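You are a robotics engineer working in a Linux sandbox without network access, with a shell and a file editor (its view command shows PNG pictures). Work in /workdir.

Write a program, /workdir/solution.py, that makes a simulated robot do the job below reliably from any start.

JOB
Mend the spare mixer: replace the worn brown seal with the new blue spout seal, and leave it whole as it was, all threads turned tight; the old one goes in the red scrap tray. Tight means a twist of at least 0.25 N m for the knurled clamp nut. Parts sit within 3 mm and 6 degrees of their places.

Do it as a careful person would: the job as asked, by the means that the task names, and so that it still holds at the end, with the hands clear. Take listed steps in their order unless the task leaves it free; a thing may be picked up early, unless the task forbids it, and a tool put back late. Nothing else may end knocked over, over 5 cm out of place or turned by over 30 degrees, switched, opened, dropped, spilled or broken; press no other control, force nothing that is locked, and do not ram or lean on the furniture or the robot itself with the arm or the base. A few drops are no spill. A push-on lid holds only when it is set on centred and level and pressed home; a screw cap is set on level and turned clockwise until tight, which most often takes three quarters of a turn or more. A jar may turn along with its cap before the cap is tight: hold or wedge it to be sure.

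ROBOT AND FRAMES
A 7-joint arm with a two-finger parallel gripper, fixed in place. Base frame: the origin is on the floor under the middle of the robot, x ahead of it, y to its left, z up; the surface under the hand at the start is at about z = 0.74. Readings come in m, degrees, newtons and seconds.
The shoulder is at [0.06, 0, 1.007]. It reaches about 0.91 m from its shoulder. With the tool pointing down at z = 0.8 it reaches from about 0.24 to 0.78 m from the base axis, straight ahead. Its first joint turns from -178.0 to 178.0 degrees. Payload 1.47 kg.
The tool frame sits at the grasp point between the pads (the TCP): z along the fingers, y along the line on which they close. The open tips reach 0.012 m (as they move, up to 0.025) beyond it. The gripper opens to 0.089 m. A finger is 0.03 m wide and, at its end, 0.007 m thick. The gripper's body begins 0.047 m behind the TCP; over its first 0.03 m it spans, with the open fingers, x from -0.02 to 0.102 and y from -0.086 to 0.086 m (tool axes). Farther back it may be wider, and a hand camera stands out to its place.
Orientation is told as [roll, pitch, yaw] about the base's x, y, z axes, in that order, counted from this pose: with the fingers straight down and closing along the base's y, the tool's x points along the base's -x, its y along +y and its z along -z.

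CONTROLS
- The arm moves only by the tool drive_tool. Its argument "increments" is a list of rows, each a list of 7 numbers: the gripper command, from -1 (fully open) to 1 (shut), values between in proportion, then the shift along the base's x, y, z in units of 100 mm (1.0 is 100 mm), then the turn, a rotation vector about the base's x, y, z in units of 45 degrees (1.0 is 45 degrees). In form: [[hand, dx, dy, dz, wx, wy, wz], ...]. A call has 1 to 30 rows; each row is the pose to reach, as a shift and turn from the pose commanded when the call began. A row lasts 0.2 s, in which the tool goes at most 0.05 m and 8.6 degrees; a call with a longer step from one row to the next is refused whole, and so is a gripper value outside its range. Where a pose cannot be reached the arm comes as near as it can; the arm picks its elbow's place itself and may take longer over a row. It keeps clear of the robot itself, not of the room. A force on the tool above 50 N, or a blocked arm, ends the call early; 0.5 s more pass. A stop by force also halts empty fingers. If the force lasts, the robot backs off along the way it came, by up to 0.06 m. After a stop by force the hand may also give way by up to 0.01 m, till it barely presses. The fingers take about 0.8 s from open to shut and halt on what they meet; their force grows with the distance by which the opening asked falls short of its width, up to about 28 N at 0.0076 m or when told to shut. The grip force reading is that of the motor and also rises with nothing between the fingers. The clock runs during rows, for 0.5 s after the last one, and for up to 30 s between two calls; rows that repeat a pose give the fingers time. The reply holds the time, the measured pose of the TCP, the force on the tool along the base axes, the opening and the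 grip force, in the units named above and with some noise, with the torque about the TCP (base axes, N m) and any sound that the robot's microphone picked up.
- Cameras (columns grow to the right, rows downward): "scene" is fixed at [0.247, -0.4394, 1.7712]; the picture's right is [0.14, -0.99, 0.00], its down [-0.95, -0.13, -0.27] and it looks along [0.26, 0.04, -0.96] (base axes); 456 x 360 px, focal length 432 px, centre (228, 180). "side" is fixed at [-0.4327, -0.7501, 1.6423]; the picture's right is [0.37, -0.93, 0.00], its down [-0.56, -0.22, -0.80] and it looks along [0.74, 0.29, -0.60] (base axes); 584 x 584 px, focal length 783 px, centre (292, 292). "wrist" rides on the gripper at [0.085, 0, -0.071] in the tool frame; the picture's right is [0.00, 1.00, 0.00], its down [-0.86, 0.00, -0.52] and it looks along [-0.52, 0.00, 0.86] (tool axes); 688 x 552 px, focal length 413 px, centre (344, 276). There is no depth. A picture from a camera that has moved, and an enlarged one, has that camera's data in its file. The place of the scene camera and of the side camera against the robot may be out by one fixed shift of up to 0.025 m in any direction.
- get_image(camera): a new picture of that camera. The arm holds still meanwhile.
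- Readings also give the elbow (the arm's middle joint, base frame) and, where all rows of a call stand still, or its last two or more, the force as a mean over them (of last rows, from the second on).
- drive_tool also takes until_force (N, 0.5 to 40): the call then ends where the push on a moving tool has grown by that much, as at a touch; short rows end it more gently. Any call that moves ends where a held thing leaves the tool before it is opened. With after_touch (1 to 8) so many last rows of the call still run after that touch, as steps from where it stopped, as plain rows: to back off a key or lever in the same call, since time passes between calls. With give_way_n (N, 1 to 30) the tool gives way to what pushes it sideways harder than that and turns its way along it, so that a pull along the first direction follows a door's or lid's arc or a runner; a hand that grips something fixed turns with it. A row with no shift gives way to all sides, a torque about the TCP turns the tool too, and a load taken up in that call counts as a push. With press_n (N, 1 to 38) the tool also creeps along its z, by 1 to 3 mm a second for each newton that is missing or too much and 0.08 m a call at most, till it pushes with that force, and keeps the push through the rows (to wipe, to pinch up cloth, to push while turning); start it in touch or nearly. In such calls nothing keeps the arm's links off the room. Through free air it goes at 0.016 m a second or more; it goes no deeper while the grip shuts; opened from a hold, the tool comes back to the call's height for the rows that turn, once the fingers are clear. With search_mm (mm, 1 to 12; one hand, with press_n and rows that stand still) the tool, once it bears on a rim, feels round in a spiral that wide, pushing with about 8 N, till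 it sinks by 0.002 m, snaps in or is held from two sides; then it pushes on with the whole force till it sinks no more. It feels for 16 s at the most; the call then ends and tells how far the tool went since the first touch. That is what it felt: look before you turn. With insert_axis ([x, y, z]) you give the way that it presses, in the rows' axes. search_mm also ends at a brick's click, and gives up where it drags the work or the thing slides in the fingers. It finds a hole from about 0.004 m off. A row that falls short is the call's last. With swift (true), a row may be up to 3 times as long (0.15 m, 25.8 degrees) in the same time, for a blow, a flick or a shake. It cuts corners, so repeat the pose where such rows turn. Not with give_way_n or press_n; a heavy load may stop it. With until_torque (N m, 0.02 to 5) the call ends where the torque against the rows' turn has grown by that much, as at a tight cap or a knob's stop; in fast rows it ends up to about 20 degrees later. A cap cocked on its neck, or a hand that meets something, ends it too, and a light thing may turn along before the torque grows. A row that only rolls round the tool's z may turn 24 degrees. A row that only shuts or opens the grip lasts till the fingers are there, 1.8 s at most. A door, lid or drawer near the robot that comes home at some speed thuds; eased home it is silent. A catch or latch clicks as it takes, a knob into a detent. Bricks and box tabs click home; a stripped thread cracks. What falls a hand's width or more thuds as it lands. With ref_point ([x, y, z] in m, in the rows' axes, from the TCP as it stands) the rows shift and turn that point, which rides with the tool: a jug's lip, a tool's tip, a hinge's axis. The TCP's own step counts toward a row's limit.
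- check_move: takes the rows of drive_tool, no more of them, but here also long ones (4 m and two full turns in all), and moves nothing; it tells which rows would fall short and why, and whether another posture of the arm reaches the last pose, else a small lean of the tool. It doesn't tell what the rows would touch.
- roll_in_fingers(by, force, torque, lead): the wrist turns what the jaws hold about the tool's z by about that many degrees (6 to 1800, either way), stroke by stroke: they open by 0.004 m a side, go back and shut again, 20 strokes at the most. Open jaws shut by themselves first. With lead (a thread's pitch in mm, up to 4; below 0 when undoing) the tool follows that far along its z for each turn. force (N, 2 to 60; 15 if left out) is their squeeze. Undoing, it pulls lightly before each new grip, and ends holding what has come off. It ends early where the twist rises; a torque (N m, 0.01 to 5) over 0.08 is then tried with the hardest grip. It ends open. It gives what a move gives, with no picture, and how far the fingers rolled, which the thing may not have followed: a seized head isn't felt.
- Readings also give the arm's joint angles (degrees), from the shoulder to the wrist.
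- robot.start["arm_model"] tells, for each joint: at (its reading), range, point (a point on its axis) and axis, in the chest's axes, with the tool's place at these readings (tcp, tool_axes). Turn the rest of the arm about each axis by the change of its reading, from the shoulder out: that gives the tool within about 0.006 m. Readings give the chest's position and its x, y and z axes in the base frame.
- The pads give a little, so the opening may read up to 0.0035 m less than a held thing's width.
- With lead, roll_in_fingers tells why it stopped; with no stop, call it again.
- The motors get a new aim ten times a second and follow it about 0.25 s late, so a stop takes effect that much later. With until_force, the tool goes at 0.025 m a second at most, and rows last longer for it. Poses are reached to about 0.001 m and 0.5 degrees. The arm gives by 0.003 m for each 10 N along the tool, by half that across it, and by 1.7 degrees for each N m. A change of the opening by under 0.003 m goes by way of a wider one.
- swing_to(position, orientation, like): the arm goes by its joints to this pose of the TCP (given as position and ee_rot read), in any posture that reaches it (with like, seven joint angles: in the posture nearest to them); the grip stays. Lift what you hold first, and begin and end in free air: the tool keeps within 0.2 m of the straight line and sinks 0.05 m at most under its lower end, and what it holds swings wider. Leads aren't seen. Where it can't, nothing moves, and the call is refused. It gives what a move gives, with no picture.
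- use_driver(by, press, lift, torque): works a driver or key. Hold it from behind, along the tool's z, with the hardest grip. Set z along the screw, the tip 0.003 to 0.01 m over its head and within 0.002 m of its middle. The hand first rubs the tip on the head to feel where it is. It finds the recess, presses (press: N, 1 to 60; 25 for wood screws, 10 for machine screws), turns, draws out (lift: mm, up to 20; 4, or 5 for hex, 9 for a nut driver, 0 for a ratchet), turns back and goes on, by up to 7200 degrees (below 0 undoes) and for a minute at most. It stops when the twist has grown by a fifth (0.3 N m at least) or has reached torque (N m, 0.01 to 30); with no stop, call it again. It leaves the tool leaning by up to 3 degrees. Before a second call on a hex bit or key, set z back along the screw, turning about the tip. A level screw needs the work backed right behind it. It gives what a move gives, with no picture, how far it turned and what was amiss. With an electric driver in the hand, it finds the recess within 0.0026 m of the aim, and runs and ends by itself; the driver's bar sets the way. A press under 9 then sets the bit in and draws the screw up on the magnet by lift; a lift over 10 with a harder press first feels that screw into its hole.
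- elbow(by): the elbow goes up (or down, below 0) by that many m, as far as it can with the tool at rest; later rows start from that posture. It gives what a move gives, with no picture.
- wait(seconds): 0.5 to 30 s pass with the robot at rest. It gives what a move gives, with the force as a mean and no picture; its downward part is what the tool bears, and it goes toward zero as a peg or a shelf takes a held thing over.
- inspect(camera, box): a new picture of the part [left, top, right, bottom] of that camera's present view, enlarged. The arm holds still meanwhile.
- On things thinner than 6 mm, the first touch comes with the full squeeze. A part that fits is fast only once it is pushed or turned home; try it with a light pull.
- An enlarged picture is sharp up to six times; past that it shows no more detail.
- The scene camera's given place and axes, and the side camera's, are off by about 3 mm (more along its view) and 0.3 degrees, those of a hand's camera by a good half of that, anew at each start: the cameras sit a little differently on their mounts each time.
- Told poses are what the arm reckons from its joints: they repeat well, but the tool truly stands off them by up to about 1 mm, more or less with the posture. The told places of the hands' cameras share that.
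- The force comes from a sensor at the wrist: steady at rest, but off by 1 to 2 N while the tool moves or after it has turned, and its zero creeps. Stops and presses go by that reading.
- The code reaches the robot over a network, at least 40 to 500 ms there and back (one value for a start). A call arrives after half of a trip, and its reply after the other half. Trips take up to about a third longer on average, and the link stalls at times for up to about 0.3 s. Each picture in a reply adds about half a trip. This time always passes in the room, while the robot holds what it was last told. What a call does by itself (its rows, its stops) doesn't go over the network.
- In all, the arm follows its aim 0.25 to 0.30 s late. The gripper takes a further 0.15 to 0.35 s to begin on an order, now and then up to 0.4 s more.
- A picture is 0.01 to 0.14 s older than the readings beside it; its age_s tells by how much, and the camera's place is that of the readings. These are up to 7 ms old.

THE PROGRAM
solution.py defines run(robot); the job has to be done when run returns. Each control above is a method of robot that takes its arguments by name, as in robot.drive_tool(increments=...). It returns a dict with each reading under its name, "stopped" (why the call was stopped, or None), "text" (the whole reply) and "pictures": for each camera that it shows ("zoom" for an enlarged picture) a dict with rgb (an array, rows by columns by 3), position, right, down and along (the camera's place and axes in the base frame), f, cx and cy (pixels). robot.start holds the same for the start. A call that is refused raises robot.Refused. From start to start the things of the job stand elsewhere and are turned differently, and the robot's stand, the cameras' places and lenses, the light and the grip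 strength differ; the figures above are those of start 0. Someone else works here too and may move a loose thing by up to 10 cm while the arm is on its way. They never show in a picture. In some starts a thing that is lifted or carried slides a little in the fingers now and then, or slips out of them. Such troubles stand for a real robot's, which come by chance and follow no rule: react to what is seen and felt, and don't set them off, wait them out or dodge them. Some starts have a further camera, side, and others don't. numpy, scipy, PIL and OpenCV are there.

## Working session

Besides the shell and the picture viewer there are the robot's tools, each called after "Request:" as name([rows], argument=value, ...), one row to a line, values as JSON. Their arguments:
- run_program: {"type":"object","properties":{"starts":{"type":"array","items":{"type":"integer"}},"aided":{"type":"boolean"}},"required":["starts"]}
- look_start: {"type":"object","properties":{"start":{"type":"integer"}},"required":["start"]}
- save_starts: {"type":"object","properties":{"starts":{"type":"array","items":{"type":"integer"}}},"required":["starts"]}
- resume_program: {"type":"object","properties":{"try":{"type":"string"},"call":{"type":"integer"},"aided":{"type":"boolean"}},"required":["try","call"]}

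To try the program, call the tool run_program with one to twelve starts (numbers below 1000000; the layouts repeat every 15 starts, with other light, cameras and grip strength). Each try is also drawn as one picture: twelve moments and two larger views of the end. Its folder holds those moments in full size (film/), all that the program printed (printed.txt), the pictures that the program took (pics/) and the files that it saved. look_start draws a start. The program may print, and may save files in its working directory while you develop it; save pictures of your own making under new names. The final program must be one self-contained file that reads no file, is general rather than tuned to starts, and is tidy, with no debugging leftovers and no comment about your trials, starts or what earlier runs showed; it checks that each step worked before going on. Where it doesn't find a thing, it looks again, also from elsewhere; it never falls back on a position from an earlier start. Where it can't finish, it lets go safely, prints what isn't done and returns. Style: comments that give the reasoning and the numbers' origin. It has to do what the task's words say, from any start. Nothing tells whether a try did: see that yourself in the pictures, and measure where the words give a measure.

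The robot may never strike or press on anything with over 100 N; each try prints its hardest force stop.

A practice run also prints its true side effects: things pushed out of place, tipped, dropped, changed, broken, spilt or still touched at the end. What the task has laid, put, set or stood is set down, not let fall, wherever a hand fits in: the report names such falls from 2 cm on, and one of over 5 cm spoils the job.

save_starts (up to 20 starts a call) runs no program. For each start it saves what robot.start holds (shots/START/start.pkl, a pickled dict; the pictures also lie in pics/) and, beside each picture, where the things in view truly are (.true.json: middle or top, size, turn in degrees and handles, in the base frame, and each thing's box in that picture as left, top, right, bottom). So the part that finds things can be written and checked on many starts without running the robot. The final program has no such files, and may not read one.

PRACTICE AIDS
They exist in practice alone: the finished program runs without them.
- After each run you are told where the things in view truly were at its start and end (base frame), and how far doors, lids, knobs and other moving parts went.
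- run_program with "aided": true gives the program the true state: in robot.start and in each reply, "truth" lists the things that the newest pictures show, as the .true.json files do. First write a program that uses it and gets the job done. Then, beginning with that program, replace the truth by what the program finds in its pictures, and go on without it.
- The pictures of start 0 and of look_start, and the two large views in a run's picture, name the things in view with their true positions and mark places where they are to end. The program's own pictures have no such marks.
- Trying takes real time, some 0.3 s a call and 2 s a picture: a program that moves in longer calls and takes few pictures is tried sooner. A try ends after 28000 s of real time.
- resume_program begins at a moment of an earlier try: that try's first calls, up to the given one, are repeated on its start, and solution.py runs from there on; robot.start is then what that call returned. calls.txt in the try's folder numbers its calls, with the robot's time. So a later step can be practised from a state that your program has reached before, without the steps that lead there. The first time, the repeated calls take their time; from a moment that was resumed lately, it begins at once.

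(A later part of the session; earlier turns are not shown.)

```bash
cd /workdir && cp -r src src_v3 2>/dev/null; wc -l src/*.py && cat src/10_arm.py
```

```text
  282 src/10_arm.py
  137 src/20_shapes.py
  189 src/30_vision.py
  174 src/35_things.py
  285 src/40_look.py
  184 src/50_hands.py
  305 src/60_job.py
   57 src/collect.py
   69 src/collect2.py
   35 src/dev.py
   46 src/devrun.py
   30 src/drops.py
   33 src/fumble.py
    8 src/t1.py
   14 src/t2.py
 1848 total
import contextlib
import copy
import functools
import itertools
from typing import NamedTuple

import cv2
import numpy as np
from scipy import ndimage
from scipy.spatial import cKDTree
from scipy.spatial.distance import cdist
from scipy.spatial.transform import Rotation

UP = np.array([0.0, 0.0, 1.0])
OPEN = 0.089                                       # the gripper's widest opening


class Trouble(Exception):
    """A step did not work; the text says how."""


class OutOfReach(Trouble):
    """The arm cannot get there from its present posture."""


class Missing(Trouble):
    """A thing was looked for all over the bench in vain."""


# ---------------------------------------------------------------- geometry

def wrap(degrees):
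    return (degrees + 180.0) % 360.0 - 180.0


def bearing(v):
    return float(np.degrees(np.arctan2(v[1], v[0])))


def toward(degrees):
    return np.array([np.cos(np.radians(degrees)), np.sin(np.radians(degrees)), 0.0])


def outward(p):
    """Bearing of a point from the shoulder."""
    return bearing([p[0] - 0.06, p[1]])


def stretch(p):
    """Level distance of points from the shoulder."""
    return np.hypot(p[..., 0] - 0.06, p[..., 1])


def apart(p, q):
    """Level distance between points."""
    return np.hypot(p[..., 0] - q[0], p[..., 1] - q[1])


def at_height(p, z):
    return np.array([p[0], p[1], z])


def frame(origin=(0, 0, 0), yaw=0.0, pitch=0.0, roll=0.0):
    """A placement, as a 4 x 4 matrix."""
    place = np.eye(4)
    place[:3, :3] = Rotation.from_euler("xyz", [roll, pitch, yaw], degrees=True).as_matrix()
    place[:3, 3] = origin
    return place


def carried(place, points):
    return np.asarray(points) @ place[:3, :3].T + place[:3, 3]


def local(place, points):
    return (np.asarray(points) - place[:3, 3]) @ place[:3, :3]


def tilt(place):
    return float(np.degrees(np.arccos(np.clip(place[2, 2], -1, 1))))


def righting(up):
    """The shortest turn that makes a direction point straight up."""
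    turn = np.eye(4)
    axis = np.cross(up, UP)
    turn[:3, :3] = Rotation.from_rotvec(axis / np.sinc(np.arccos(np.clip(up[2], -0.999, 1)) / np.pi)).as_matrix()
    return turn


def pose(p, heading, lean=0.0, roll=0.0):
    """A tool pose, [x, y, z, roll, pitch, yaw]: the camera lies toward `heading`, and the fingers lean that way."""
    return np.array([p[0], p[1], p[2], roll, lean, heading + 180.0])


def turn_of(q):
    return Rotation.from_euler("xyz", q[3:], degrees=True)


def angle_between(a, b):
    return float(np.degrees((turn_of(a) * turn_of(b).inv()).magnitude()))


def tool_frame(q):
    return frame(q[:3], q[5], q[4], q[3]) @ frame(pitch=180)


def pose_of(tool):
    m = tool @ frame(pitch=180)
    angles = np.arctan2([m[2, 1], -m[2, 0], m[1, 0]], [m[2, 2], np.hypot(m[0, 0], m[1, 0]), m[0, 0]])
    return np.concatenate([tool[:3, 3], np.degrees(angles)])


def shifted(q, d):
    return np.concatenate([q[:3] + d, q[3:]])


def raised_to(q, z):
    return shifted(q, UP * (z - q[2]))


def upright(q):
    """The pose with the fingers straight down. Above the shoulder that reaches less far, so there it is drawn in."""
    back = max(stretch(q) - 0.60, 0) * (q[2] > 1.02)
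    return np.array([*(q[:3] - back * toward(outward(q))), 0.0, 0.0, q[5]])


def swivel(q):
    """How far the camera is turned from the outward side; the last joint turns by about as much."""
    return wrap(q[5] - 180.0 - outward(q))


def unwound(q):
    """The last joint is mid-range with the camera outward; yaws counted from there never cross its stop."""
    return np.array([*q[:5], outward(q) + 180.0 + swivel(q)])


def between(a, b, step=0.035):
    """The poses that lead from a to b, `step` metres and 7.5 degrees apart at most (a row may turn 8.6)."""
    a, b = unwound(a), unwound(b)
    n = int(max(np.linalg.norm((b - a)[:3]) / step, np.abs((b - a)[3:]).sum() / 7.5)) + 1
    return [a + (b - a) * (i + 1) / n for i in range(n)]


def way_out(q, steepest):
    """A direction in which the open fingers slide off what is between them: the steepest, or else their own."""
    _, across, along = tool_frame(q)[:3, :3].T
    way = UP - across * across[2] if steepest else along
    return way / way[2]


def strain(q):
    """How awkward a pose is. The last joint should keep off its stop, and a leaning hand should point outward,
    which keeps the wrist over the clear side of the bench."""
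    fingers, out = tool_frame(q)[:2, 2], toward(outward(q))[:2]
    sideways = fingers - out * max(fingers @ out, 0)
    return max(abs(swivel(q)) - 140, 0) / 10 + 3 * sideways @ sideways


def tip(gap):
    """How far the fingertips reach beyond the TCP at this opening (the linkage swings them forward)."""
    return float(np.interp(gap, [0.0, 0.02, 0.04, 0.05, 0.06, 0.07, OPEN],
                           [0.025, 0.0253, 0.024, 0.0228, 0.021, 0.0187, 0.012]))


# ---------------------------------------------------------------- the arm

class Arm:
    """Drives the tool and keeps track of the commanded pose, from which every row counts."""

    def __init__(self, robot):
        self.robot = robot
        self.hand = -1.0
        self.note(robot.start)
        self.aim = self.at.copy()

    def note(self, reply):
        self.reply = reply
        self.at = np.array([*reply["position"], *reply["ee_rot"]], float)
        self.force = np.array(reply.get("mean force", reply["force"]), float)
        self.moment, self.gap = np.array(reply["moment"], float), reply["finger_gap"]

    def rows(self, poses):
        """A rotation vector flips at half a turn; it is lengthened there instead, to go on the same way round."""
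        back, turn, rows = turn_of(self.aim).inv(), np.zeros(3), []
        for q in poses:
            short = (turn_of(q) * back).as_rotvec(degrees=True)
            long = short * (1 - 360 / max(np.linalg.norm(short), 1e-9))
            turn = short if np.linalg.norm(short - turn) <= np.linalg.norm(long - turn) else long
            rows.append([self.hand, *((q - self.aim)[:3] / 0.1), *(turn / 45)])
        return np.array(rows).tolist()

    def drive(self, poses, **stops):
        """Through these poses, a row each; True if a call was stopped."""
        for i in range(0, len(poses), 30):
            start, batch = self.aim, poses[i:i + 30]
            self.note(self.robot.drive_tool(increments=self.rows(batch), **stops))
            self.aim = batch[-1].copy()
            if "out of reach" in self.reply["text"]:
                self.aim = self.at.copy()
                raise OutOfReach("a pose was out of reach")
            if self.reply["stopped"]:
                way = (self.aim - start)[:3]
                if "row's line" in self.reply["text"] and way @ way > 0:
                    self.aim[:3] = start[:3] + way * ((self.at - start)[:3] @ way) / (way @ way)
                else:
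                    self.aim = self.at.copy()
                if "left the tool" in self.reply["text"]:
                    raise Trouble("it slipped out of the fingers")
                return True
        return False

    def move(self, *goals, step=0.035, rest=0):
        """Straight legs through free air, which have to arrive; `rest` more rows let the arm come to rest."""
        poses = [q for a, b in zip((self.aim, *goals), goals) for q in between(a, b, step)]
        if self.drive(poses + poses[-1:] * rest):
            raise Trouble(f"a move was stopped ({self.reply['stopped']})")
        if np.linalg.norm((self.at - self.aim)[:3]) > 0.008 or angle_between(self.at, self.aim) > 5:
            self.aim = self.at.copy()
            raise OutOfReach("the arm did not arrive")

    def reaches(self, *goals):
        poses = [q for a, b in zip((self.aim, *goals), goals) for q in between(a, b)[::-6][::-1]]
        return "would fall short" not in self.robot.check_move(increments=self.rows(poses))["text"]

    def feel(self, way, force, step=0.003):
        """Creep along `way` till the push has grown by `force`; True at a touch. The stop comes about a row late."""
        return self.drive(between(self.aim, shifted(self.aim, way), step), until_force=force)

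    def wriggle(self):
        """Bearing on a rim, let the robot feel round for the way in."""
        self.note(self.robot.drive_tool(increments=self.rows([self.aim] * 3), press_n=8, search_mm=4))
        self.aim = self.at.copy()

    def load(self):
        """Force and torque at rest; a single torque reading scatters by 0.03 N m, so four are taken."""
        readings = []
        for _ in range(4):
            self.drive([self.aim])
            readings.append([self.force, self.moment])
        return np.mean(readings, 0)

    def spin(self, by, step, rise=0.0, **stops):
        """Turn about the upright tool's own axis, anticlockwise from above; True if stopped."""
        shares = np.linspace(0, 1, int(abs(by) / step) + 2)[1:]
        return self.drive([pose_of(tool_frame(self.aim) @ frame(-UP * rise * s, -by * s)) for s in shares], **stops)

    def ease(self):
        """Gripping something fixed, move the aim toward its middle; the arm gives by 0.15 mm for each newton."""
        across = tool_frame(self.aim)[:3, 1]
        self.drive([shifted(self.aim, 0.6 * across * (((self.at - self.aim)[:3] + 0.00015 * self.force) @ across))])

    def roll(self, **how):
        """Roll what the fingers hold, stroke by stroke; gives the reason for the stop, if any."""
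        self.note(self.robot.roll_in_fingers(**how))
        self.aim = self.at.copy()
        self.set_gap(self.gap)
        return self.reply["stopped"] or ""

    def set_gap(self, gap):
        """The opening for the rows to come."""
        self.hand = float(np.clip(1.0 - 2.0 * gap / OPEN, -1.0, 1.0))

    def grip(self, gap):
        self.set_gap(gap)
        self.drive([self.aim] * 3)

    def lift_elbow(self):
        """The elbow drifts sideways with time, which uses up the wrist's range: bring it back up."""
        if abs((np.array(self.reply["elbow"]) - self.at[:3]) @ toward(outward(self.at) + 90)) > 0.12:
            self.note(self.robot.elbow(by=0.3))

    def tangled(self):
        """Has the forearm rolled over although the hand hangs about upright?"""
        return angle_between(self.at, upright(self.at)) < 35 and abs(self.reply["joint angles"][4]) > 100

    def swing(self, goal):
        """Go by the joints into the plain posture: elbow up, in the vertical plane through the goal."""
        like = [outward(goal), 20.0, 0.0, 90.0, 0.0, 70.0 - goal[4], -swivel(goal)]
        self.note(self.robot.swing_to(position=goal[:3].tolist(), orientation=wrap(goal[3:]).tolist(),
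                                      like=[float(x) for x in like]))
        self.aim = goal.copy()
```

```bash
cd /workdir && cat src/20_shapes.py src/30_vision.py
```

```text
# ---------------------------------------------------------------- shapes

def along_line(a, b, spacing):
    """Points on a straight edge, each with the edge's direction."""
    length = np.linalg.norm(b - a)
    n = int(length / spacing)
    return np.hstack([a + np.outer((np.arange(n) + 0.5) / max(n, 1), b - a), np.tile((b - a) / length, (n, 1))])


def box_corners(low, high):
    return np.array(list(itertools.product(*zip(low, high))))


class Lathe:
    """A solid of revolution. `section` is its outline, (r, z) in mm, anticlockwise; `sharp` lists the corners
    that show as an edge from any side; the others show only where they are its skyline."""

    def __init__(self, section, sharp=(), place=frame()):
        self.section, self.sharp, self.place = np.array(section) / 1000.0, sharp, place

    def contains(self, points):
        p = local(self.place, points)
        r, z = np.hypot(p[..., 0], p[..., 1]), p[..., 2]
        inside = np.zeros(r.shape, bool)
        for (r0, z0), (r1, z1) in zip(self.section, np.roll(self.section, -1, 0)):
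            if z0 != z1:
                inside ^= ((z0 > z) != (z1 > z)) & (r < r0 + (z - z0) * (r1 - r0) / (z1 - z0))
        return inside

    def corners(self):
        return np.array([toward(angle) * r + UP * z for r, z in self.section for angle in range(0, 360, 15)])

    def edges(self, eye):
        eye, found = local(self.place, eye), []
        sides = np.roll(self.section, -1, 0) - self.section
        for i, (r, z) in enumerate(self.section):
            angle = np.linspace(0, 2 * np.pi, int(2 * np.pi * r / 0.002), endpoint=False)
            c, s = np.cos(angle), np.sin(angle)
            faces = [dz * (eye[0] * c + eye[1] * s - r) > dr * (eye[2] - z) for dr, dz in (sides[i - 1], sides[i])]
            shows = faces[0] | faces[1] if i in self.sharp else faces[0] ^ faces[1]
            found.append(np.stack([r * c, r * s, 0 * c + z, -s, c, 0 * c], 1)[shows])
            dr, dz = sides[i]
            reach, need = dz * np.hypot(eye[0], eye[1]), dz * r + dr * (eye[2] - z)
            if abs(need) < reach:                  # the sight grazes this cone along two lines
                for sign in (-1, 1):
                    out = toward(bearing(eye) + sign * np.degrees(np.arccos(need / reach)))
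                    found.append(along_line(out * r + UP * z, out * (r + dr) + UP * (z + dz), 0.002))
        return np.vstack(found)


class Slab:
    """A box that hangs from its top face; sizes in mm. The edges of the broad face toward the eye show, and from
    the side those of both."""

    def __init__(self, length, width, depth, place, spacing=0.003):
        self.half, self.place, self.spacing = np.array([length, width, depth]) / 2000.0, place, spacing

    def contains(self, points):
        return (np.abs(local(self.place, points) + UP * self.half[2]) < self.half).all(-1)

    def corners(self):
        return box_corners(-self.half, self.half) - UP * self.half[2]

    def edges(self, eye):
        eye = local(self.place, eye)
        faces = [self.half * np.array([[1, 1, z], [-1, 1, z], [-1, -1, z], [1, -1, z]])
                 for z, out in ((0, 1), (-2, -1)) if out * eye[2] > -0.4 * np.linalg.norm(eye)]
        return np.vstack([along_line(face[i - 1], face[i], self.spacing) for face in faces for i in range(4)])


def band(outer, height):
    """A ring that fits over the post; its bore is chamfered."""
    return Lathe([(21.65, 0), (outer, 0), (outer, height), (21.65, height), (20.7, height - 1), (20.7, 1)],
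                 (0, 1, 2, 3))


def rounded(r, z):
    """The end of a section that closes in a half ball."""
    return [(r * np.cos(a), z + r * np.sin(a)) for a in np.radians([0, 30, 60, 90])]


def placed(shape, place):
    """A shape, which is a list of solids, moved to a place."""
    solids = [copy.copy(solid) for solid in shape]
    for solid in solids:
        solid.place = place @ solid.place
    return solids


def inside(shape, points):
    return np.any([np.zeros(points.shape[:-1], bool)] + [solid.contains(points) for solid in shape], 0)


def hidden(shape, points, eye):
    """Which points the shape hides from the eye."""
    sight = (eye - points) / np.linalg.norm(eye - points, axis=1, keepdims=True)
    return inside(shape, points[:, None] + sight[:, None] * np.geomspace(0.0007, 0.14, 46)[:, None]).any(1)


def outline(shape, place, eye):
    """The points on a shape's edges that show from `eye`, and the edges' directions there."""
    shape = placed(shape, place)
    edges = [(solid.place, solid.edges(eye)) for solid in shape]
    points = np.vstack([carried(own, e[:, :3]) for own, e in edges])
    ways = np.vstack([e[:, 3:] @ own[:3, :3].T for own, e in edges])
    shows = ~hidden(shape, points, eye)
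    return points[shows], ways[shows]


def filling(shape, spacing):
    """A grid of points inside the shape."""
    grid = np.mgrid[-0.06:0.17:spacing, -0.06:0.061:spacing, 0.001:0.17:spacing].reshape(3, -1).T
    return grid[inside(shape, grid)]


# Sizes as measured on the mixer. Origin: on the axis at the part's foot; x runs toward the spout.
SEAL = [band(25.1, 6)]
RING = [band(24.5, 5.1)]
NUT = [Lathe([(20.5, 0), (23.4, 0), (24.2, 0.8), (24.3, 22.55), (23.3, 23.55), (9.9, 23.55), (9.4, 23.05), (9.4, 12),
              (20.5, 12)], (0, 1, 4, 5))]
DOME = [Lathe([(25, 0), (27.4, 0), (27.4, 16.9), (25.35, 21.5), (15.4, 22.8), (10.5, 24.5), (10.5, 18), (25, 18)],
              (0, 5))]
HANDLE = [Lathe([(0, 0), (19, 0), (20, 1), (20, 18.8), (18.45, 20.8), (9, 23), (0, 23)], (1, 3)),
          Slab(69.4, 15.7, 5, frame([0.051, 0, 0.0267], pitch=-11.7)),
          Slab(9.4, 9.4, 0.2, frame(), 0.0008),    # the socket below and the two dots above tell which way up it is
          *[Lathe([(0, 0), (2.5, 0), (2.5, 0.2), (0, 0.2)], (2,), frame([0.0042, y, 0.024])) for y in (-0.004, 0.004)]]
SPOUT = [band(24.5, 41),
         Lathe([(0, 0), (10.5, 0), *rounded(9.8, 117)], (), frame([0.024, 0, 0.0187], pitch=74.8)),
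         Lathe([(0, 0), (12, 0), (12, 9.3), (10, 9.3), *rounded(10, 25)], (1, 2), frame([0.154, 0, 0.0224], pitch=-23))]
TRAY = [Slab(110, 110, 22, frame(UP * 0.022))]
PLATE = [Slab(120, 100, 35, frame(UP * 0.035))]
POST = [Lathe([(14.15, 70), (20.2, 70), (20.2, 132.2), (19.6, 132.9), (18.6, 134), (14.15, 134)], (3, 4, 5))]
BODY = [Lathe([(0, 35), (24.5, 35), (24.5, 70), (0, 70)])]
CARTRIDGE = [Lathe([(0, 120), (12.5, 120), (12.5, 141.6), (8.5, 141.6), (8.5, 151), (7.5, 152), (0, 152)], (2, 3, 5)),
             Slab(9, 9, 16, frame(UP * 0.168), 0.0006)]


# ---------------------------------------------------------------- fitting shapes to pictures

def sample(image, uv):
    uv = uv.astype(np.float32)
    return cv2.remap(image, uv[..., 0], uv[..., 1], cv2.INTER_LINEAR)


class View:
    """A picture of the hand camera, with the tool's placement and opening at that moment.
    `mount` is the camera's offset from its told place, in the tool's axes."""

    def __init__(self, picture, tool, gap, mount, shrink=1):
        self.rgb = cv2.resize(np.float32(picture["rgb"]), None, fx=1 / shrink, fy=1 / shrink,
                              interpolation=cv2.INTER_AREA)
        self.tool, self.gap = tool, gap
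        self.eye = np.array(picture["position"]) + tool[:3, :3] @ mount
        self.axes = np.array([picture["right"], picture["down"], picture["along"]])
        self.f, self.centre = picture["f"] / shrink, np.array([picture["cx"], picture["cy"]]) / shrink - 0.5
        # The square root evens out the grain and lifts the contrast between dark colours.
        tone = cv2.GaussianBlur(np.sqrt(self.rgb + 4.0), (0, 0), 0.8)
        self.slopes = [cv2.Sobel(tone, cv2.CV_32F, *d, scale=1 / 8) for d in ((1, 0), (0, 1))]
        self.contrast = cv2.medianBlur(np.linalg.norm(cv2.GaussianBlur(np.dstack(self.slopes), (0, 0), 1.0), axis=2), 3)
        self.rough = View(picture, tool, gap, mount, 2 * shrink) if self.f > 650 else None

    def pixels(self, points):
        p = (points - self.eye) @ self.axes.T
        return self.centre + self.f * p[..., :2] / np.maximum(p[..., 2:], 1e-3)

    def shows(self, points):
        """Which points lie in the picture and not behind a finger."""
        uv = self.pixels(points)
        shows = ((uv > 2) & (uv < np.array(self.rgb.shape[1::-1]) - 3)).all(-1)
        eye, p = local(self.tool, self.eye), local(self.tool, points)
        for x in (-0.016, -0.008, 0.0, 0.008, 0.016):          # slices through the fingers, which are 30 mm wide
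            share = (eye[0] - x) / np.maximum(eye[0] - p[..., 0], 1e-6)
            out = np.abs(eye[1] + share * (p[..., 1] - eye[1])) - self.gap / 2
            back = tip(self.gap) + 0.002 - (eye[2] + share * (p[..., 2] - eye[2]))
            shows &= ~((share < 1) & (back > 0) & (out > -0.001) & (out < np.maximum(0.013, 1.5 * back - 0.035)))
        return shows

    def colour(self, points):
        """The median colour at those of the points that show."""
        points = points[self.shows(points)]
        return np.median(sample(self.rgb, self.pixels(points)[None])[0], 0) + 1 if len(points) else np.ones(3)

    def busy(self, points):
        """Which of a grid of points have an edge on them; the bare bench and soft shadows stay under 0.2."""
        return sample(self.contrast, self.pixels(points)) > 0.22

    def without(self, mask):
        """The same view, with no edges where the mask is set."""
        view = copy.copy(self)
        view.slopes = [s * ~mask[..., None] for s in self.slopes]
        return view

    def covered_by(self, points):
        """The pixels within 3 mm of any of the points."""
        mask = np.zeros(self.contrast.shape, np.uint8)
        for (u, v), far in zip(np.rint(self.pixels(points)), np.linalg.norm(points - self.eye, axis=1)):
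            cv2.circle(mask, (int(u), int(v)), int(0.003 * self.f / far + 1), 1, -1)
        return mask > 0

    def same_as(self, earlier):
        """The pixels away from any patch of edges that an earlier view from the same pose lacks."""
        rays = np.array([[1, 1, 2], [-1, 1, 2], [-1, -1, 2], [1, -1, 2]]) @ self.axes / 4
        warp = cv2.getPerspectiveTransform(*(np.float32(v.pixels(self.eye + rays)) for v in (earlier, self)))
        old = cv2.warpPerspective(cv2.dilate(earlier.contrast, np.ones((5, 5))), warp, self.contrast.shape[::-1])
        patches, _ = ndimage.label(self.contrast > np.maximum(1.6 * old, 0.15))
        large = np.bincount(patches.ravel()) > 200             # pixels: a third of the thin slide ring
        return ~ndimage.binary_dilation(large[patches] & (patches > 0), iterations=6)


def edges_across(view, uv, normals, reach):
    """For every pixel on the line across each outline point: where on that line the nearest edge of the right
    direction lies, and how clear it is (0 to 1)."""
    t = np.arange(-reach, reach + 1.0)
    gx, gy = (sample(g, uv[:, None] + normals[:, None] * t[:, None]) for g in view.slopes)
    nx, ny = normals[:, :1, None], normals[:, 1:, None]
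    across, lengthwise = np.linalg.norm(gx * nx + gy * ny, axis=2), np.linalg.norm(gy * nx - gx * ny, axis=2)
    before, after = np.roll(across, 1, 1), np.roll(across, -1, 1)
    clear = across ** 2 / (across ** 2 + 0.15 ** 2) * np.exp(-(2.5 * lengthwise / (across + 1e-6)) ** 2)
    peak = (across > before) & (across >= after) & (clear > 0.15)
    peak[:, [0, -1]] = False
    where = t + 0.5 * (after - before) / np.maximum(2 * across - before - after, 1e-6)
    nearest = ndimage.distance_transform_edt(~peak, (1e4, 1), return_distances=False, return_indices=True)[1]
    return np.take_along_axis(where * peak, nearest, 1), np.take_along_axis(clear * peak, nearest, 1)


def shares(uv):
    """How much each outline point counts: less where they crowd in the picture, as on a circle seen edge-on."""
    share = 1 / np.exp(-cdist(uv, uv, "sqeuclidean") / 8).sum(1)
    return share / share.sum()


def freedom(shift, turn, axes=frame()):
    """How far a thing may be off: mm along and degrees about the given axes, as columns of small moves."""
    spread = np.concatenate([np.array(shift) / 1000.0, np.radians(turn)])
    return (np.kron(np.eye(2), axes[:3, :3]) * spread)[:, spread > 0]


def nudged(place, move):
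    place = place.copy()
    place[:3, :3] = Rotation.from_rotvec(move[3:]).as_matrix() @ place[:3, :3]
    place[:3, 3] += move[:3]
    return place


def snap(view, shape, place, free, starts, drawn, cover=()):
    """From each start (in units of `free`), pull the outline onto the picture's edges by robust least squares.
    `drawn` is how far `place` is from the guess already. Gives the moves and their scores, best first."""
    points, ways = outline(shape, place, view.eye)
    shows = view.shows(points) & ~hidden(cover, points, view.eye)
    if shows.sum() < max(0.4 * len(points), 20):
        return starts[:1], np.zeros(1)
    points, ways = points[shows], ways[shows]
    uv = view.pixels(points)
    normals = (view.pixels(points + 1e-4 * ways) - uv)[:, ::-1] * [1, -1]
    normals /= np.linalg.norm(normals, axis=1, keepdims=True)
    rates = np.stack([((view.pixels(points + 0.01 * (m[:3] + np.cross(m[3:], points - place[:3, 3]))) - uv)
                       * normals).sum(1) / 0.01 for m in free.T], 1)
    reach = int(min(np.abs(starts @ rates.T).max(), 120)) + 8
    where, clear = edges_across(view, uv, normals, reach)
    rows, moves, n = np.arange(len(uv)), starts.copy(), free.shape[1]
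    squares = (rates[:, :, None] * rates[:, None, :]).reshape(len(uv), -1)
    for blur in (6.0, 4.0, 3.0, 2.0, 1.5, 1.2, 1.0, 1.0, 1.0)[4 * (len(starts) == 1):]:
        t = moves @ rates.T
        at = np.clip(np.rint(t).astype(int) + reach, 0, 2 * reach)
        miss = where[rows, at] - t
        weight = clear[rows, at] * np.exp(-0.5 * (miss / blur) ** 2)
        normal = (weight @ squares).reshape(-1, n, n) + 8.0 * np.eye(n)       # the guess pulls like 8 points
        moves += np.linalg.solve(normal, ((weight * miss) @ rates - 8.0 * (moves + drawn))[..., None])[..., 0]
    scores = weight @ shares(uv) - 0.002 * ((moves + drawn) ** 2).sum(1)
    order = np.argsort(-scores)
    return moves[order], scores[order]


def fit(view, shape, guess, free, tries=200, cover=()):
    """The placement near `guess` whose outline lies best on the picture's edges, and its score: about the share of
    the outline that does. `cover` is what may hide it. An enlarged picture is first fitted at the plain size."""
    n = free.shape[1]
    starts = np.random.default_rng(0).normal(size=(tries, n)) * np.linspace(0, 1.2, tries)[:, None] ** 0.5
    if view.rough:
        place, score = fit(view.rough, shape, guess, free, tries, cover)
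        moves, _ = snap(view, shape, place, free, 0.15 * starts[:40], np.zeros(n), cover)
        return nudged(place, free @ moves[0]), score
    moves, _ = snap(view, shape, guess, free, starts, np.zeros(n), cover)
    best = (guess, 0.0)
    for _ in range(tries // 50):                   # the rates hold only near the guess: redo the best few in place
        move = moves[0]
        moves = moves[np.linalg.norm(moves - move, axis=1) > 0.4]
        for share, count in ((0.5, 40), (0.2, 15), (0.0, 1)):
            more, scores = snap(view, shape, nudged(guess, free @ move), free, starts[:count] * share, move, cover)
            move = move + more[0]
        if scores[0] > best[1]:
            best = (nudged(guess, free @ move), float(scores[0]))
        if not len(moves):
            break
    return best


def best_of(fits):
    return max(fits, key=lambda found: found[1], default=(None, 0.0))


def hunt(view, shape, rest, centre, half, turns, keep):
    """The `keep` likeliest placements of a shape that lies as `rest` does, within `half` of `centre` and turned by
    any of `turns`. A 4 mm grid of them is scored by how well the picture's edges run along the outline."""
    gx, gy = view.slopes
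    xx, yy, xy = (cv2.GaussianBlur(m.sum(2), (0, 0), 2.0) for m in (gx * gx, gy * gy, gx * gy))
    grain = np.dstack([xx - yy, 2 * xy]) / (xx + yy + 0.02)[..., None]
    line = np.arange(-half, half + 0.001, 0.004)
    grid = np.stack([*np.meshgrid(line, line), np.zeros((len(line),) * 2)], -1).reshape(-1, 3)
    scores, places = [], [frame(at_height(centre, 0), turn) @ rest for turn in turns]
    for place in places:
        points, ways = outline(shape, place, view.eye)
        evenly = np.searchsorted(np.cumsum(shares(view.pixels(points))), np.linspace(0.01, 0.99, 60))
        points, ways = points[evenly], ways[evenly]
        way = view.pixels(points + 1e-4 * ways) - view.pixels(points)
        angle = np.float32(2 * np.arctan2(way[:, 0], -way[:, 1]))
        x, y, z = np.float32(view.axes @ grid.T)[..., None] + np.float32(view.axes @ (points - view.eye).T)[:, None]
        z = np.maximum(z, 1e-3) / np.float32(view.f)
        seen = cv2.remap(grain, x / z + float(view.centre[0]), y / z + float(view.centre[1]), cv2.INTER_NEAREST)
        scores.append((seen[..., 0] @ np.cos(angle) + seen[..., 1] @ np.sin(angle)) / len(points))
    scores = np.reshape(scores, (len(places), len(line), len(line)))
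    scores[scores < ndimage.maximum_filter(scores, (3, 5, 5))] = -1
    peaks = [divmod(i, len(grid)) for i in np.argsort(-scores, None)[:keep]]
    return [frame(grid[j]) @ places[i] for i, j in peaks]
```

```bash
cd /workdir && cat src/35_things.py src/40_look.py
```

```text
# ---------------------------------------------------------------- the things

TABLE = 0.74
STEM_TOP, POST_TOP, PLATE_TOP = 0.168, 0.134, 0.035            # heights on the mixer count from the table
BOARD = 0.016                                      # the rails of the parts board
PITCH, THREAD_TURNS = 0.0015, 4                    # the nut's thread
TWIST = 0.45                                       # N m: well over the 0.25 asked, under the 0.6 where the pads slip
SQUEEZE = 0.009                                    # gives the full grip, yet empty fingers stay off the loose stem
PLAY = 0.016                                       # the fingers come and go this much wider than the part
SEEN = 0.36                                        # a fit's score is over 0.4 on the thing, under 0.3 beside it
GLIMPSED = 0.24                                    # a score that is worth a closer look

# Colours: ranges of red/green and blue/green, with the grey bench as white.
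GREY = ((0.75, 1.2), (0.85, 1.35))
BRASS = ((1.1, 1.6), (0.0, 0.6))
BROWN = ((1.2, 1.7), (0.6, 0.92))
BLUE = ((0.0, 0.72), (1.55, 9.0))
RED = ((1.5, 9.0), (0.8, 1.2))


def hand_boxes(gap):
    """One side of the hand as boxes in the tool's frame: finger, knuckle, body with camera, wrist."""
    return [([-0.015, gap / 2, -0.017], [0.015, gap / 2 + 0.009, tip(gap)]),
            ([-0.018, gap / 2, -0.047], [0.018, gap / 2 + 0.042, -0.017]),
            ([-0.025, 0.0, -0.077], [0.102, 0.086, -0.047]),
            ([-0.060, 0.0, -0.250], [0.102, 0.086, -0.077])]


def hand_corners(gap):
    """The corners of each of those boxes, on both sides."""
    corners = np.array([box_corners(*box) for box in hand_boxes(gap)])
    return np.hstack([corners, corners * [1, -1, 1]])


def finger_ends(gap):
    """A grid on the end faces of both fingers, and a millimetre beyond."""
    x, y = np.mgrid[-0.016:0.017:0.002, gap / 2:gap / 2 + 0.011:0.002]
    return np.dstack([np.tile(x, 2), np.hstack([y, -y]), np.tile(0 * x + tip(gap), 2)])


def hand_room(tool, gap, points):
    """The least distance from the points to the hand."""
    p = local(tool, points)
    p[:, 1] = np.abs(p[:, 1])
    return min(np.linalg.norm(np.maximum(np.maximum(low - p, p - high), 0), axis=1).min(initial=1.0)
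               for low, high in hand_boxes(gap))


class Thing:
    """Something to be found on the bench. `turns` are the turns about the vertical that look different."""

    def __init__(self, name, shape, colour, turns=(0,), spacing=0.003):
        self.name, self.shape, self.colour, self.turns = name, shape, colour, turns
        self.body = filling(shape, spacing)
        self.hull = np.vstack([carried(solid.place, solid.corners()) for solid in shape])
        self.round = len(turns) == 1
        self.rests = [frame()]                     # the ways it lies when all is well
        self.place = None                          # where it was last seen or put
        self.mounted = False                       # it is on its seat
        self.lost_at = None                        # where it left the fingers, as long as it may lie any way up

    def points(self, place=None):
        return carried(self.place if place is None else place, self.body)

    def middle(self, place=None):
        return self.points(place).mean(0)

    def floor(self, place):
        return carried(place, self.hull)[:, 2].min()

    def alike(self, a, b):
        """Are these two placements the same within 4 mm and 8 degrees?"""
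        return np.linalg.norm((a - b)[:3, 3]) < 0.004 and a[:3, 2] @ b[:3, 2] > 0.99

    def settled(self, place):
        """What seems within 8 degrees of lying flat does lie flat, and what seems near the table lies on it."""
        flat = frame(place[:3, 3], bearing(place[:, 0])) @ frame(-self.rests[0][:3, 3]) @ self.rests[0]
        if self.alike(place, flat):
            place = frame(self.middle(place) - self.middle(flat)) @ flat
        above = self.floor(place) - TABLE
        return frame(-UP * above * (above < 0.003)) @ place

    def lying(self, pitch=0.0, roll=0.0, floor=0.0):
        """Its placement when it lies tipped like that on a floor."""
        turn = frame(pitch=pitch, roll=roll)
        return frame(UP * (floor - self.floor(turn))) @ turn


class Hold(NamedTuple):
    """The tool's placement in the part's frame, the opening then, and by how much the pinch misses the pads' middle.
    With a plain hold the part can go on the mixer."""
    tool: np.ndarray
    width: float
    plain: bool = True
    off_centre: float = 0.0


class Waist(NamedTuple):
    """Where a part is round and can be pinched from all sides, and how far the pads' tip and edge should overlap."""
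    place: np.ndarray
    width: float
    bite: float
    edge: float = 0.006
    turns: tuple = tuple(range(0, 360, 15))

    def holds(self):
        for turn, pitch, side in itertools.product(self.turns, range(0, 360, 10), (0, -1, 1)):
            x = side * (0.015 - self.edge)
            tool = self.place @ frame(yaw=turn, pitch=pitch) @ frame([x, 0, self.bite - tip(self.width)])
            yield Hold(tool, self.width, False, abs(x))


class Part(Thing):
    """A part of the mixer. Its foot sits at the height `seat` and begins to fit closely at `entry`.
    `hold` is the tool's pose, in the part's frame, that puts it on, and `width` the opening then.
    `falls` are the (pitch, roll) in which it can come to rest; the first is the right way up."""

    def __init__(self, name, shape, colour, seat, entry, width, hold, falls, turns=(0,), waists=None):
        super().__init__(name, shape, colour, turns)
        self.seat, self.entry, self.hold, self.lean = seat, entry, Hold(tool_frame(hold), width), hold[4]
        self.height = shape[0].section[:, 1].max()
        bite = min(self.height / 2, 0.008)
        self.waists = waists or [Waist(frame(UP * bite), width, bite)]
        self.rests = [self.lying(*falls[0])]
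        self.falls = [self.lying(*fall) for fall in falls] + [self.lying(*falls[0], z) for z in (BOARD, PLATE_TOP)]
        self.propped = [self.lying(pitch + by, roll) for pitch, roll in falls for by in (-15, 15) if not self.round]

    def holds(self):
        for turn in range(0, 360, 15) if self.round else [0]:
            yield Hold(frame(yaw=turn) @ self.hold.tool, self.hold.width)
        for waist in self.waists:
            yield from waist.holds()

    def landing(self, in_hand, width, most=55):
        """The tool's placement, over a floor at z = 0 and leaning by `most` degrees at most, that sets the part down
        most nearly the right way up, and by how many degrees it misses. A millimetre of fall counts as two."""
        exact = frame(-(self.rests[0] @ np.linalg.inv(in_hand))[:3, 3]) @ self.rests[0] @ np.linalg.inv(in_hand)
        lean, way = np.radians(np.mgrid[0:56:5, 0:360:10].reshape(2, -1))
        ups = np.vstack([exact[2, :3], np.c_[np.sin(lean) * np.cos(way), np.sin(lean) * np.sin(way), -np.cos(lean)]])
        own = (carried(in_hand, self.hull) @ ups.T).min(0)
        hand = (hand_corners(width + PLAY) @ ups.T).min(1)
        low = np.minimum(own, hand[0])
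        fall = own - low + np.maximum(ups @ self.middle(in_hand) - own - 0.032, 0)     # no part rests higher
        miss = np.degrees(np.arccos(np.clip(ups @ ups[0], -1, 1))) + 2000 * fall
        miss += 1000 * ((hand[1:].min(0) < low + 0.006) | (ups[:, 2] > -np.cos(np.radians(most + 1))))
        best = np.argmin(miss)
        return frame(-UP * low[best]) @ righting(exact[:3, :3] @ ups[best]) @ exact, miss[best]


def by_corner(z):
    """The hold on a seal. Its seat is deeper under the stem's top than the fingers are long, so the hand leans by
    45 degrees and pinches it with the pads' lower corners, which end `z` over its foot."""
    leaning = pose([0, 0, z], 180, 45)
    return shifted(leaning, -tool_frame(leaning)[:3, :3] @ [-0.015, 0, tip(0.05)])


def mixer_parts():
    """From the top down, and last the new seal. The fingertips end just over the part below."""
    cup = [(0, 0), (90, 0), (180, 0), (25, 0), (155, 0)]
    hoop = [(0, 0), (20, 0), (40, 0), (60, 0), (90, 0)]        # it may lean on something or stand on edge
    # The spout would swing down from its hub unless the fingers close along the tube. It lies on hub and nozzle.
    tube_and_rims = [Waist(frame([0.052, 0, 0.0266], pitch=74.3), 0.021, 0.008),
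                     *[Waist(frame(UP * z), 0.049, 0.003, 0.003, (75, 90, 105, 255, 270, 285)) for z in (0.001, 0.039)]]
    return [Part("handle", HANDLE, GREY, 0.154, STEM_TOP, 0.040, pose([0, 0, 0.027], 180),
                 [(0, 0), (8, 90), (8, -90), (-6, 180)], range(0, 360, 6)),
            Part("dome cover", DOME, GREY, 0.128, 0.1455, 0.055, pose([0, 0, 0.025], 180), cup),
            Part("clamp nut", NUT, BRASS, 0.122, POST_TOP, 0.048, pose([0, 0, 0.027], 180), cup),
            Part("slide ring", RING, GREY, 0.117, POST_TOP, 0.049, pose([0, 0, 0.0238], 180), hoop),
            Part("spout", SPOUT, GREY, 0.076, POST_TOP, 0.021, pose([0.048, 0, 0.039], 180),
                 [(10, 0), (5, 90), (5, -90), (-7.5, 180)], range(0, 360, 4), tube_and_rims),
            Part("brown seal", SEAL, BROWN, 0.070, POST_TOP, 0.050, by_corner(-0.0005), hoop),
            Part("blue seal", SEAL, BLUE, 0.070, POST_TOP, 0.050, by_corner(-0.003), hoop)]


# ---------------------------------------------------------------- moving about and finding things

class Lookout:
    """Knows the things on the bench, moves the hand among them and finds them with the hand camera."""

    def __init__(self, robot):
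        self.robot, self.arm = robot, Arm(robot)
        self.parts = mixer_parts()
        self.handle, self.dome, self.nut, self.ring, self.spout, self.old, self.new = self.parts
        self.new.rests.append(self.new.lying(floor=BOARD))
        self.tray = Thing("scrap tray", TRAY, RED, range(0, 90, 6))
        self.tray.body = self.tray.body[(np.abs(self.tray.body).max(1) > 0.05) | (self.tray.body[:, 2] < 0.003)]
        self.mixer = Thing("mixer", PLATE + BODY + POST + CARTRIDGE, GREY, spacing=0.004)
        self.held, self.in_hand = None, None       # the part in the fingers, and its placement in the tool's frame
        self.mount = np.zeros(3)                   # the camera's offset from its told place
        self.first = View(robot.start["pictures"]["wrist"], tool_frame(self.arm.at), OPEN, self.mount)
        self.white = None                          # the bench's colour in this light
        self.near, self.far = [], []               # overviews of the bench before anything was moved
        self.heading = None                        # the side on which the camera rides at the mixer

    def around(self, *but):
        """Points in everything whose place is known."""
        things = [t for t in (self.mixer, self.tray, *self.parts) if t.place is not None and t not in but]
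        return np.vstack([t.points() for t in things] + [np.zeros((1, 3))])

    def built(self, but=None):
        """The shape of the mixer with the parts that are on it now."""
        things = [self.mixer] + [p for p in self.parts if p.mounted and p is not but]
        return [solid for thing in things for solid in placed(thing.shape, thing.place)]

    def on_axis(self, height):
        return self.mixer.place @ frame(UP * height)

    def on_bench(self, along, front):
        """Spots by how far they lie from the mixer along its spout and toward the robot's side."""
        near = np.sign(local(self.mixer.place, [0, 0, 0])[1])
        return carried(self.mixer.place, np.stack([along, near * front, 0 * along], -1))

    def route(self, goal):
        """Up, across and down, no higher than it takes to pass over everything. A hand that leans outward is about
        in line with the forearm, and to swivel it there would roll the wrist over: it swivels upright."""
        arm, points = self.arm, self.around(self.held)
        load = carried(self.in_hand, self.held.body[::5]) if self.held else hand_corners(arm.gap)[0]
        tree = cKDTree(points)

        def passes(q):
            tool = tool_frame(q)
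            below = carried(tool, load)            # nothing loose on the bench is 0.07 m tall
            return (below[:, 2].min() > TABLE + 0.07 and hand_room(tool, arm.gap, points) > 0.012
                    and tree.query(below, distance_upper_bound=0.012)[0].min() > 0.012)

        for z in np.arange(min(arm.aim[2], goal[2], 1.0), 1.04, 0.015):
            a, b = (raised_to(q, max(q[2], z)) for q in (arm.aim, goal))
            way = [a, b] if abs(swivel(a) - swivel(b)) + abs(a[3] - b[3]) < 20 else [a, upright(a), upright(b), b]
            if all(passes(q) for leg in zip(way, way[1:]) for q in between(*leg, 0.02)):
                break
        return [*way, goal]

    def untangle(self):
        """High over the bench there is room to get the arm back into its plain posture."""
        arm = self.arm
        with contextlib.suppress(OutOfReach):
            arm.move(raised_to(arm.aim, max(arm.aim[2], TABLE + 0.32)))
        arm.swing(pose([0.06, 0, TABLE + 0.36] + 0.45 * toward(outward(arm.at)), outward(arm.at)))

    def go(self, goal):
        with contextlib.suppress(self.robot.Refused):
            self.arm.lift_elbow()
            if self.arm.tangled():
                self.untangle()
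        self.arm.move(*self.route(goal), rest=2)

    def look(self, point=None, half=0.0):
        """A picture of the hand camera; given a point in its view, an enlarged one of what lies within `half`."""
        tool = tool_frame(self.arm.at)
        if point is not None:                      # the camera rides on the tool, so the first view tells the pixels
            point = carried(self.first.tool, local(tool, point))
            uv, r = self.first.pixels(point), self.first.f * half / np.linalg.norm(point - self.first.eye)
            box = np.clip([uv - r, uv + r], 0, self.first.rgb.shape[1::-1])
            if np.ptp(box, axis=0).min() > r:
                reply = self.robot.inspect(camera="wrist", box=[int(x) for x in box.ravel()])
                return View(reply["pictures"]["zoom"], tool, self.arm.gap, self.mount)
        return View(self.robot.get_image(camera="wrist")["pictures"]["wrist"], tool, self.arm.gap, self.mount)

    def kept_clear(self, q):
        """The pose, raised till the open hand is well clear of everything."""
        while hand_room(tool_frame(q), OPEN, self.around(self.held)) < 0.035:
            q = shifted(q, UP * 0.01)
        return q

    def vantage(self, spot, height):
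        """The pose from which the camera, which is tipped by 31 degrees, looks down on a spot from that height.
        It stays where the arm reaches easily, and looks on from there."""
        back = stretch(spot) - np.clip(stretch(spot), 0.38, 0.70)
        q = pose(at_height(spot - back * toward(outward(spot)), TABLE + height), outward(spot),
                 31 + np.degrees(np.arctan2(back, height)))
        return self.kept_clear(shifted(q, -tool_frame(q)[:3, :3] @ local(self.first.tool, self.first.eye)))

    def go_to_look(self, q):
        if not self.held:
            self.arm.set_gap(OPEN)
        self.go(q)

    def look_down(self, spot, height):
        self.go_to_look(self.vantage(spot, height))
        return self.look()

    def over_mixer(self, height, turn=0.0, along=0.0):
        self.go_to_look(pose(carried(self.mixer.place, [along, 0, height]), self.heading + turn))

    def find_mixer(self):
        """Look along the bench, first where the scene camera is aimed."""
        whole = self.mixer.shape + [s for p in self.parts[:5] for s in placed(p.shape, frame(UP * p.seat))]
        scene = self.robot.start["pictures"]["scene"]
        eye, along = np.array(scene["position"]), np.array(scene["along"])
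        ahead = outward(eye + along * (TABLE - eye[2]) / along[2])
        for i, (side, reach) in enumerate([(0, 0.62), (0, 0.74), (30, 0.62), (-30, 0.62), (60, 0.62), (-60, 0.62)]):
            spot = [0.06, 0, TABLE] + reach * toward(ahead + side)
            if i == 0:
                self.arm.swing(self.vantage(spot, 0.47))
            view = self.look_down(spot, 0.47)
            guesses = hunt(view, whole, frame(UP * TABLE), spot, 0.22, range(0, 360, 6), 6)
            place, score = best_of(fit(view, whole, g, freedom([3, 3, 0], [0, 0, 3]), 60) for g in guesses)
            if score > 0.3 and self.survey_mixer(place):
                self.white, self.near = np.median(view.rgb.reshape(-1, 3), 0), [view]
                for thing in (self.new, self.tray):
                    thing.place, _ = best_of(self.search(view, thing, place[:3, 3], 0.33))
                return
        raise Trouble("the mixer was not found")

    def set_mixer(self, place):
        self.mixer.place = place
        self.heading = bearing(place[:, 0]) + 180.0            # away from the spout
        for part in self.parts:
            if part.mounted:
                part.place = self.on_axis(part.seat)

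    def survey_mixer(self, guess):
        """Look closely from two opposite sides. The camera's own offset turns with the hand and the mixer does not,
        which tells the two apart."""
        for part in self.parts[:6]:
            part.mounted = True
        self.set_mixer(guess)
        top = HANDLE + placed(DOME, frame(UP * (self.dome.seat - self.handle.seat)))
        fits = []
        for turn in (180, 0):
            self.over_mixer(0.22, turn)
            view = self.look()
            place, score = fit(view, top, self.handle.place, freedom([3, 3, 2], [0, 0, 1]))
            if score < SEEN:
                return False
            fits.append(place[:3, 3])
        middle = at_height(np.mean(fits, 0), TABLE + self.handle.seat)
        self.mount = self.mount + view.tool[:3, :3].T @ (middle - at_height(fits[1], np.mean(fits, 0)[2]))
        plate, _ = fit(view, PLATE, guess, freedom([3, 3, 2], [0, 0, 1]))
        self.set_mixer(frame(at_height(middle, TABLE), bearing(plate[:, 0])))
        return True

    def look_around(self):
        """Overviews of the bench's far corners, where a part might roll."""
        for along, front in [(-0.3, 0.2), (-0.2, -0.06), (0.2, -0.06), (0.35, 0.2)]:
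            with contextlib.suppress(OutOfReach):
                self.far.append(self.look_down(self.on_bench(along, front), 0.44))

    def looks_right(self, view, thing, place):
        points = thing.points(place)[::3]
        r, g, b = view.colour(points[~hidden(self.built(thing), points, view.eye)]) / self.white
        return all(low < x < high for x, (low, high) in zip((r / g, b / g), thing.colour))

    def plausible(self, view, thing, place):
        points = thing.points(place)[::5] + UP * 0.003         # a picture tells heights no better than that
        return (points[:, 2].min() > TABLE - 0.009 and inside(self.built(thing), points).mean() < 0.25
                and self.looks_right(view, thing, place))

    def unexplained(self, view, thing):
        """Parts look alike, so those that are still where they were put are taken out of the view."""
        for other in self.parts:
            if other not in (thing, self.held) and other.place is not None and not other.mounted:
                points = other.points()[view.shows(other.points())]
                if len(points) and (len(points) < 0.7 * len(other.body)
                                    or fit(view, other.shape, other.place, freedom([3, 3, 1], [0, 0, 2]))[1] > SEEN):
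                    view = view.without(view.covered_by(points))
        return view

    def search(self, view, thing, spot, half, rests=None, least=SEEN):
        """The placements and scores, best first, in which this view may show the thing within `half` of the spot.
        What has fallen may lie any way up, askew, and on the board or the mixer's plate."""
        view, ways, free = self.unexplained(view, thing), thing.rests, freedom([2.5, 2.5, 2], [0, 0, 3])
        if thing.lost_at is not None:
            ways, free = thing.falls + thing.propped * (half < 0.1), freedom([3, 3, 4], [6, 6, 3])
        fits = []
        for rest in rests or [frame(-at_height(thing.middle(way), 0)) @ way for way in ways]:
            turns = range(0, 360, 15) if thing.round and 1 < tilt(rest) < 179 else thing.turns
            guesses = hunt(view, thing.shape, frame(UP * TABLE) @ rest, spot, half, turns, 40)
            guesses = itertools.islice((g for g in guesses if self.looks_right(view, thing, g)), 4)
            fits += [fit(view, thing.shape, g, free, 100, self.built(thing)) for g in guesses]
        distinct = []
        for place, score in sorted(fits, key=lambda f: -f[1]):
            again = any(thing.alike(place, other) for other, _ in distinct)
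            if score > least and not again and self.plausible(view, thing, place):
                distinct.append((place, score))
        return distinct

    def look_aslant(self, part, fits, heading):
        """From above, a part may look the same either way up, and a tilt hardly shows: a second view settles it.
        Gives the best placement, and its score over both views."""
        middle = part.middle(fits[0][0])
        back = max(TABLE + 0.065 - middle[2], 0) * (UP + 0.7 * toward(heading))        # over all that stands about
        self.go_to_look(self.kept_clear(pose(middle + UP * 0.09 + back, heading)))
        view = self.look(middle, 0.02 + np.ptp(part.hull[:, 0]) / 2)
        refits = []
        for guess, first in [f for f in fits if apart(part.middle(f[0]), middle) < 0.03][:12]:
            place, score = fit(view, part.shape, guess, freedom([2, 2, 5], [7, 7, 2]), cover=self.built(part))
            if score > SEEN and self.plausible(view, part, place):
                refits.append((place, (first + 2 * score) / 3))
        return best_of(refits)

    def seek_on_mixer(self, part):
        """Has the part fallen back over the stem? On the post it hangs level; above that it may lie askew."""
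        rests = [frame(UP * z) for z in np.arange(part.seat, part.entry + 0.004, 0.007)]
        rests += [frame(UP * z, pitch=pitch) for z in np.arange(part.entry - 0.006, STEM_TOP + 0.008, 0.01)
                  for pitch in (0, 18, 36)]
        self.over_mixer(0.24, 180)
        view = self.look()
        fits = self.search(view, part, self.mixer.place[:3, 3], 0.012, rests)
        return (*(self.look_aslant(part, fits, self.heading) if fits else (None, 0.0)), view)

    def seek_closely(self, thing, spot, half):
        """From above; what has fallen also from either side, first from that where the mixer cannot hide it."""
        view = self.look_down(spot, 0.26)
        if thing.lost_at is None:
            yield (*best_of(self.search(view, thing, spot, half)), view)
        elif fits := self.search(view, thing, spot, half, least=GLIMPSED):
            side = np.copysign(135, wrap(outward(spot) - outward(self.mixer.place[:3, 3])))
            for turn in (side, -side):
                yield (*self.look_aslant(thing, fits, outward(spot) + turn), view)

    def seek_from_afar(self, thing, overviews):
        """Repeat these overviews, and look closely at whatever is a little like the thing. A grey part, which has no
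        colour to tell it by, stands out as what is new in them."""
        for earlier in overviews:
            self.go_to_look(pose_of(earlier.tool))
            view, tried = self.look(), []
            view = view.without(view.same_as(earlier) & (thing.colour is GREY))
            for place, _ in self.search(view, thing, view.eye, 0.32, least=GLIMPSED):
                if len(tried) < 3 and all(apart(thing.middle(place), other) > 0.03 for other in tried):
                    tried.append(thing.middle(place))
                    with contextlib.suppress(OutOfReach):
                        yield from self.seek_closely(thing, tried[-1], 0.04)

    def seek_nearby(self, thing):
        if thing.lost_at is None and thing.place is not None:
            yield from self.seek_closely(thing, thing.middle(), 0.02)
        if thing.lost_at is not None and apart(thing.lost_at, self.mixer.place[:3, 3]) < 0.15:
            with contextlib.suppress(OutOfReach):
                yield self.seek_on_mixer(thing)
        yield from self.seek_from_afar(thing, self.near)

    def find(self, thing):
        """Set the thing's place, and give a close view of it. A doubtful sighting counts if none is better."""
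        for sightings in (self.seek_nearby(thing), self.seek_from_afar(thing, self.far)):
            found = []
            for place, score, view in sightings:
                found += [(place, score, view)] * (place is not None)
                if score > (0.5 if thing.lost_at is None else 0.58):
                    break
            if found:
                place, _, view = best_of(found)
                thing.place = thing.settled(place)
                return view
        raise Missing(f"the {thing.name} was not found")

    def look_in_hand(self):
        """Measure how the held part sits; it may have slid and tipped between the pads. Gives the view, or None
        if that does not show it."""
        part = self.held
        guess = tool_frame(self.arm.at) @ self.in_hand
        view = self.look(carried(guess, UP * part.height / 2), 0.042)
        place, score = fit(view, part.shape, guess, freedom([3, 1, 5], [2, 8, 2 * (not part.round)], view.tool), 300)
        if score < SEEN:
            return None
        self.in_hand = np.linalg.inv(view.tool) @ place
        return view
```

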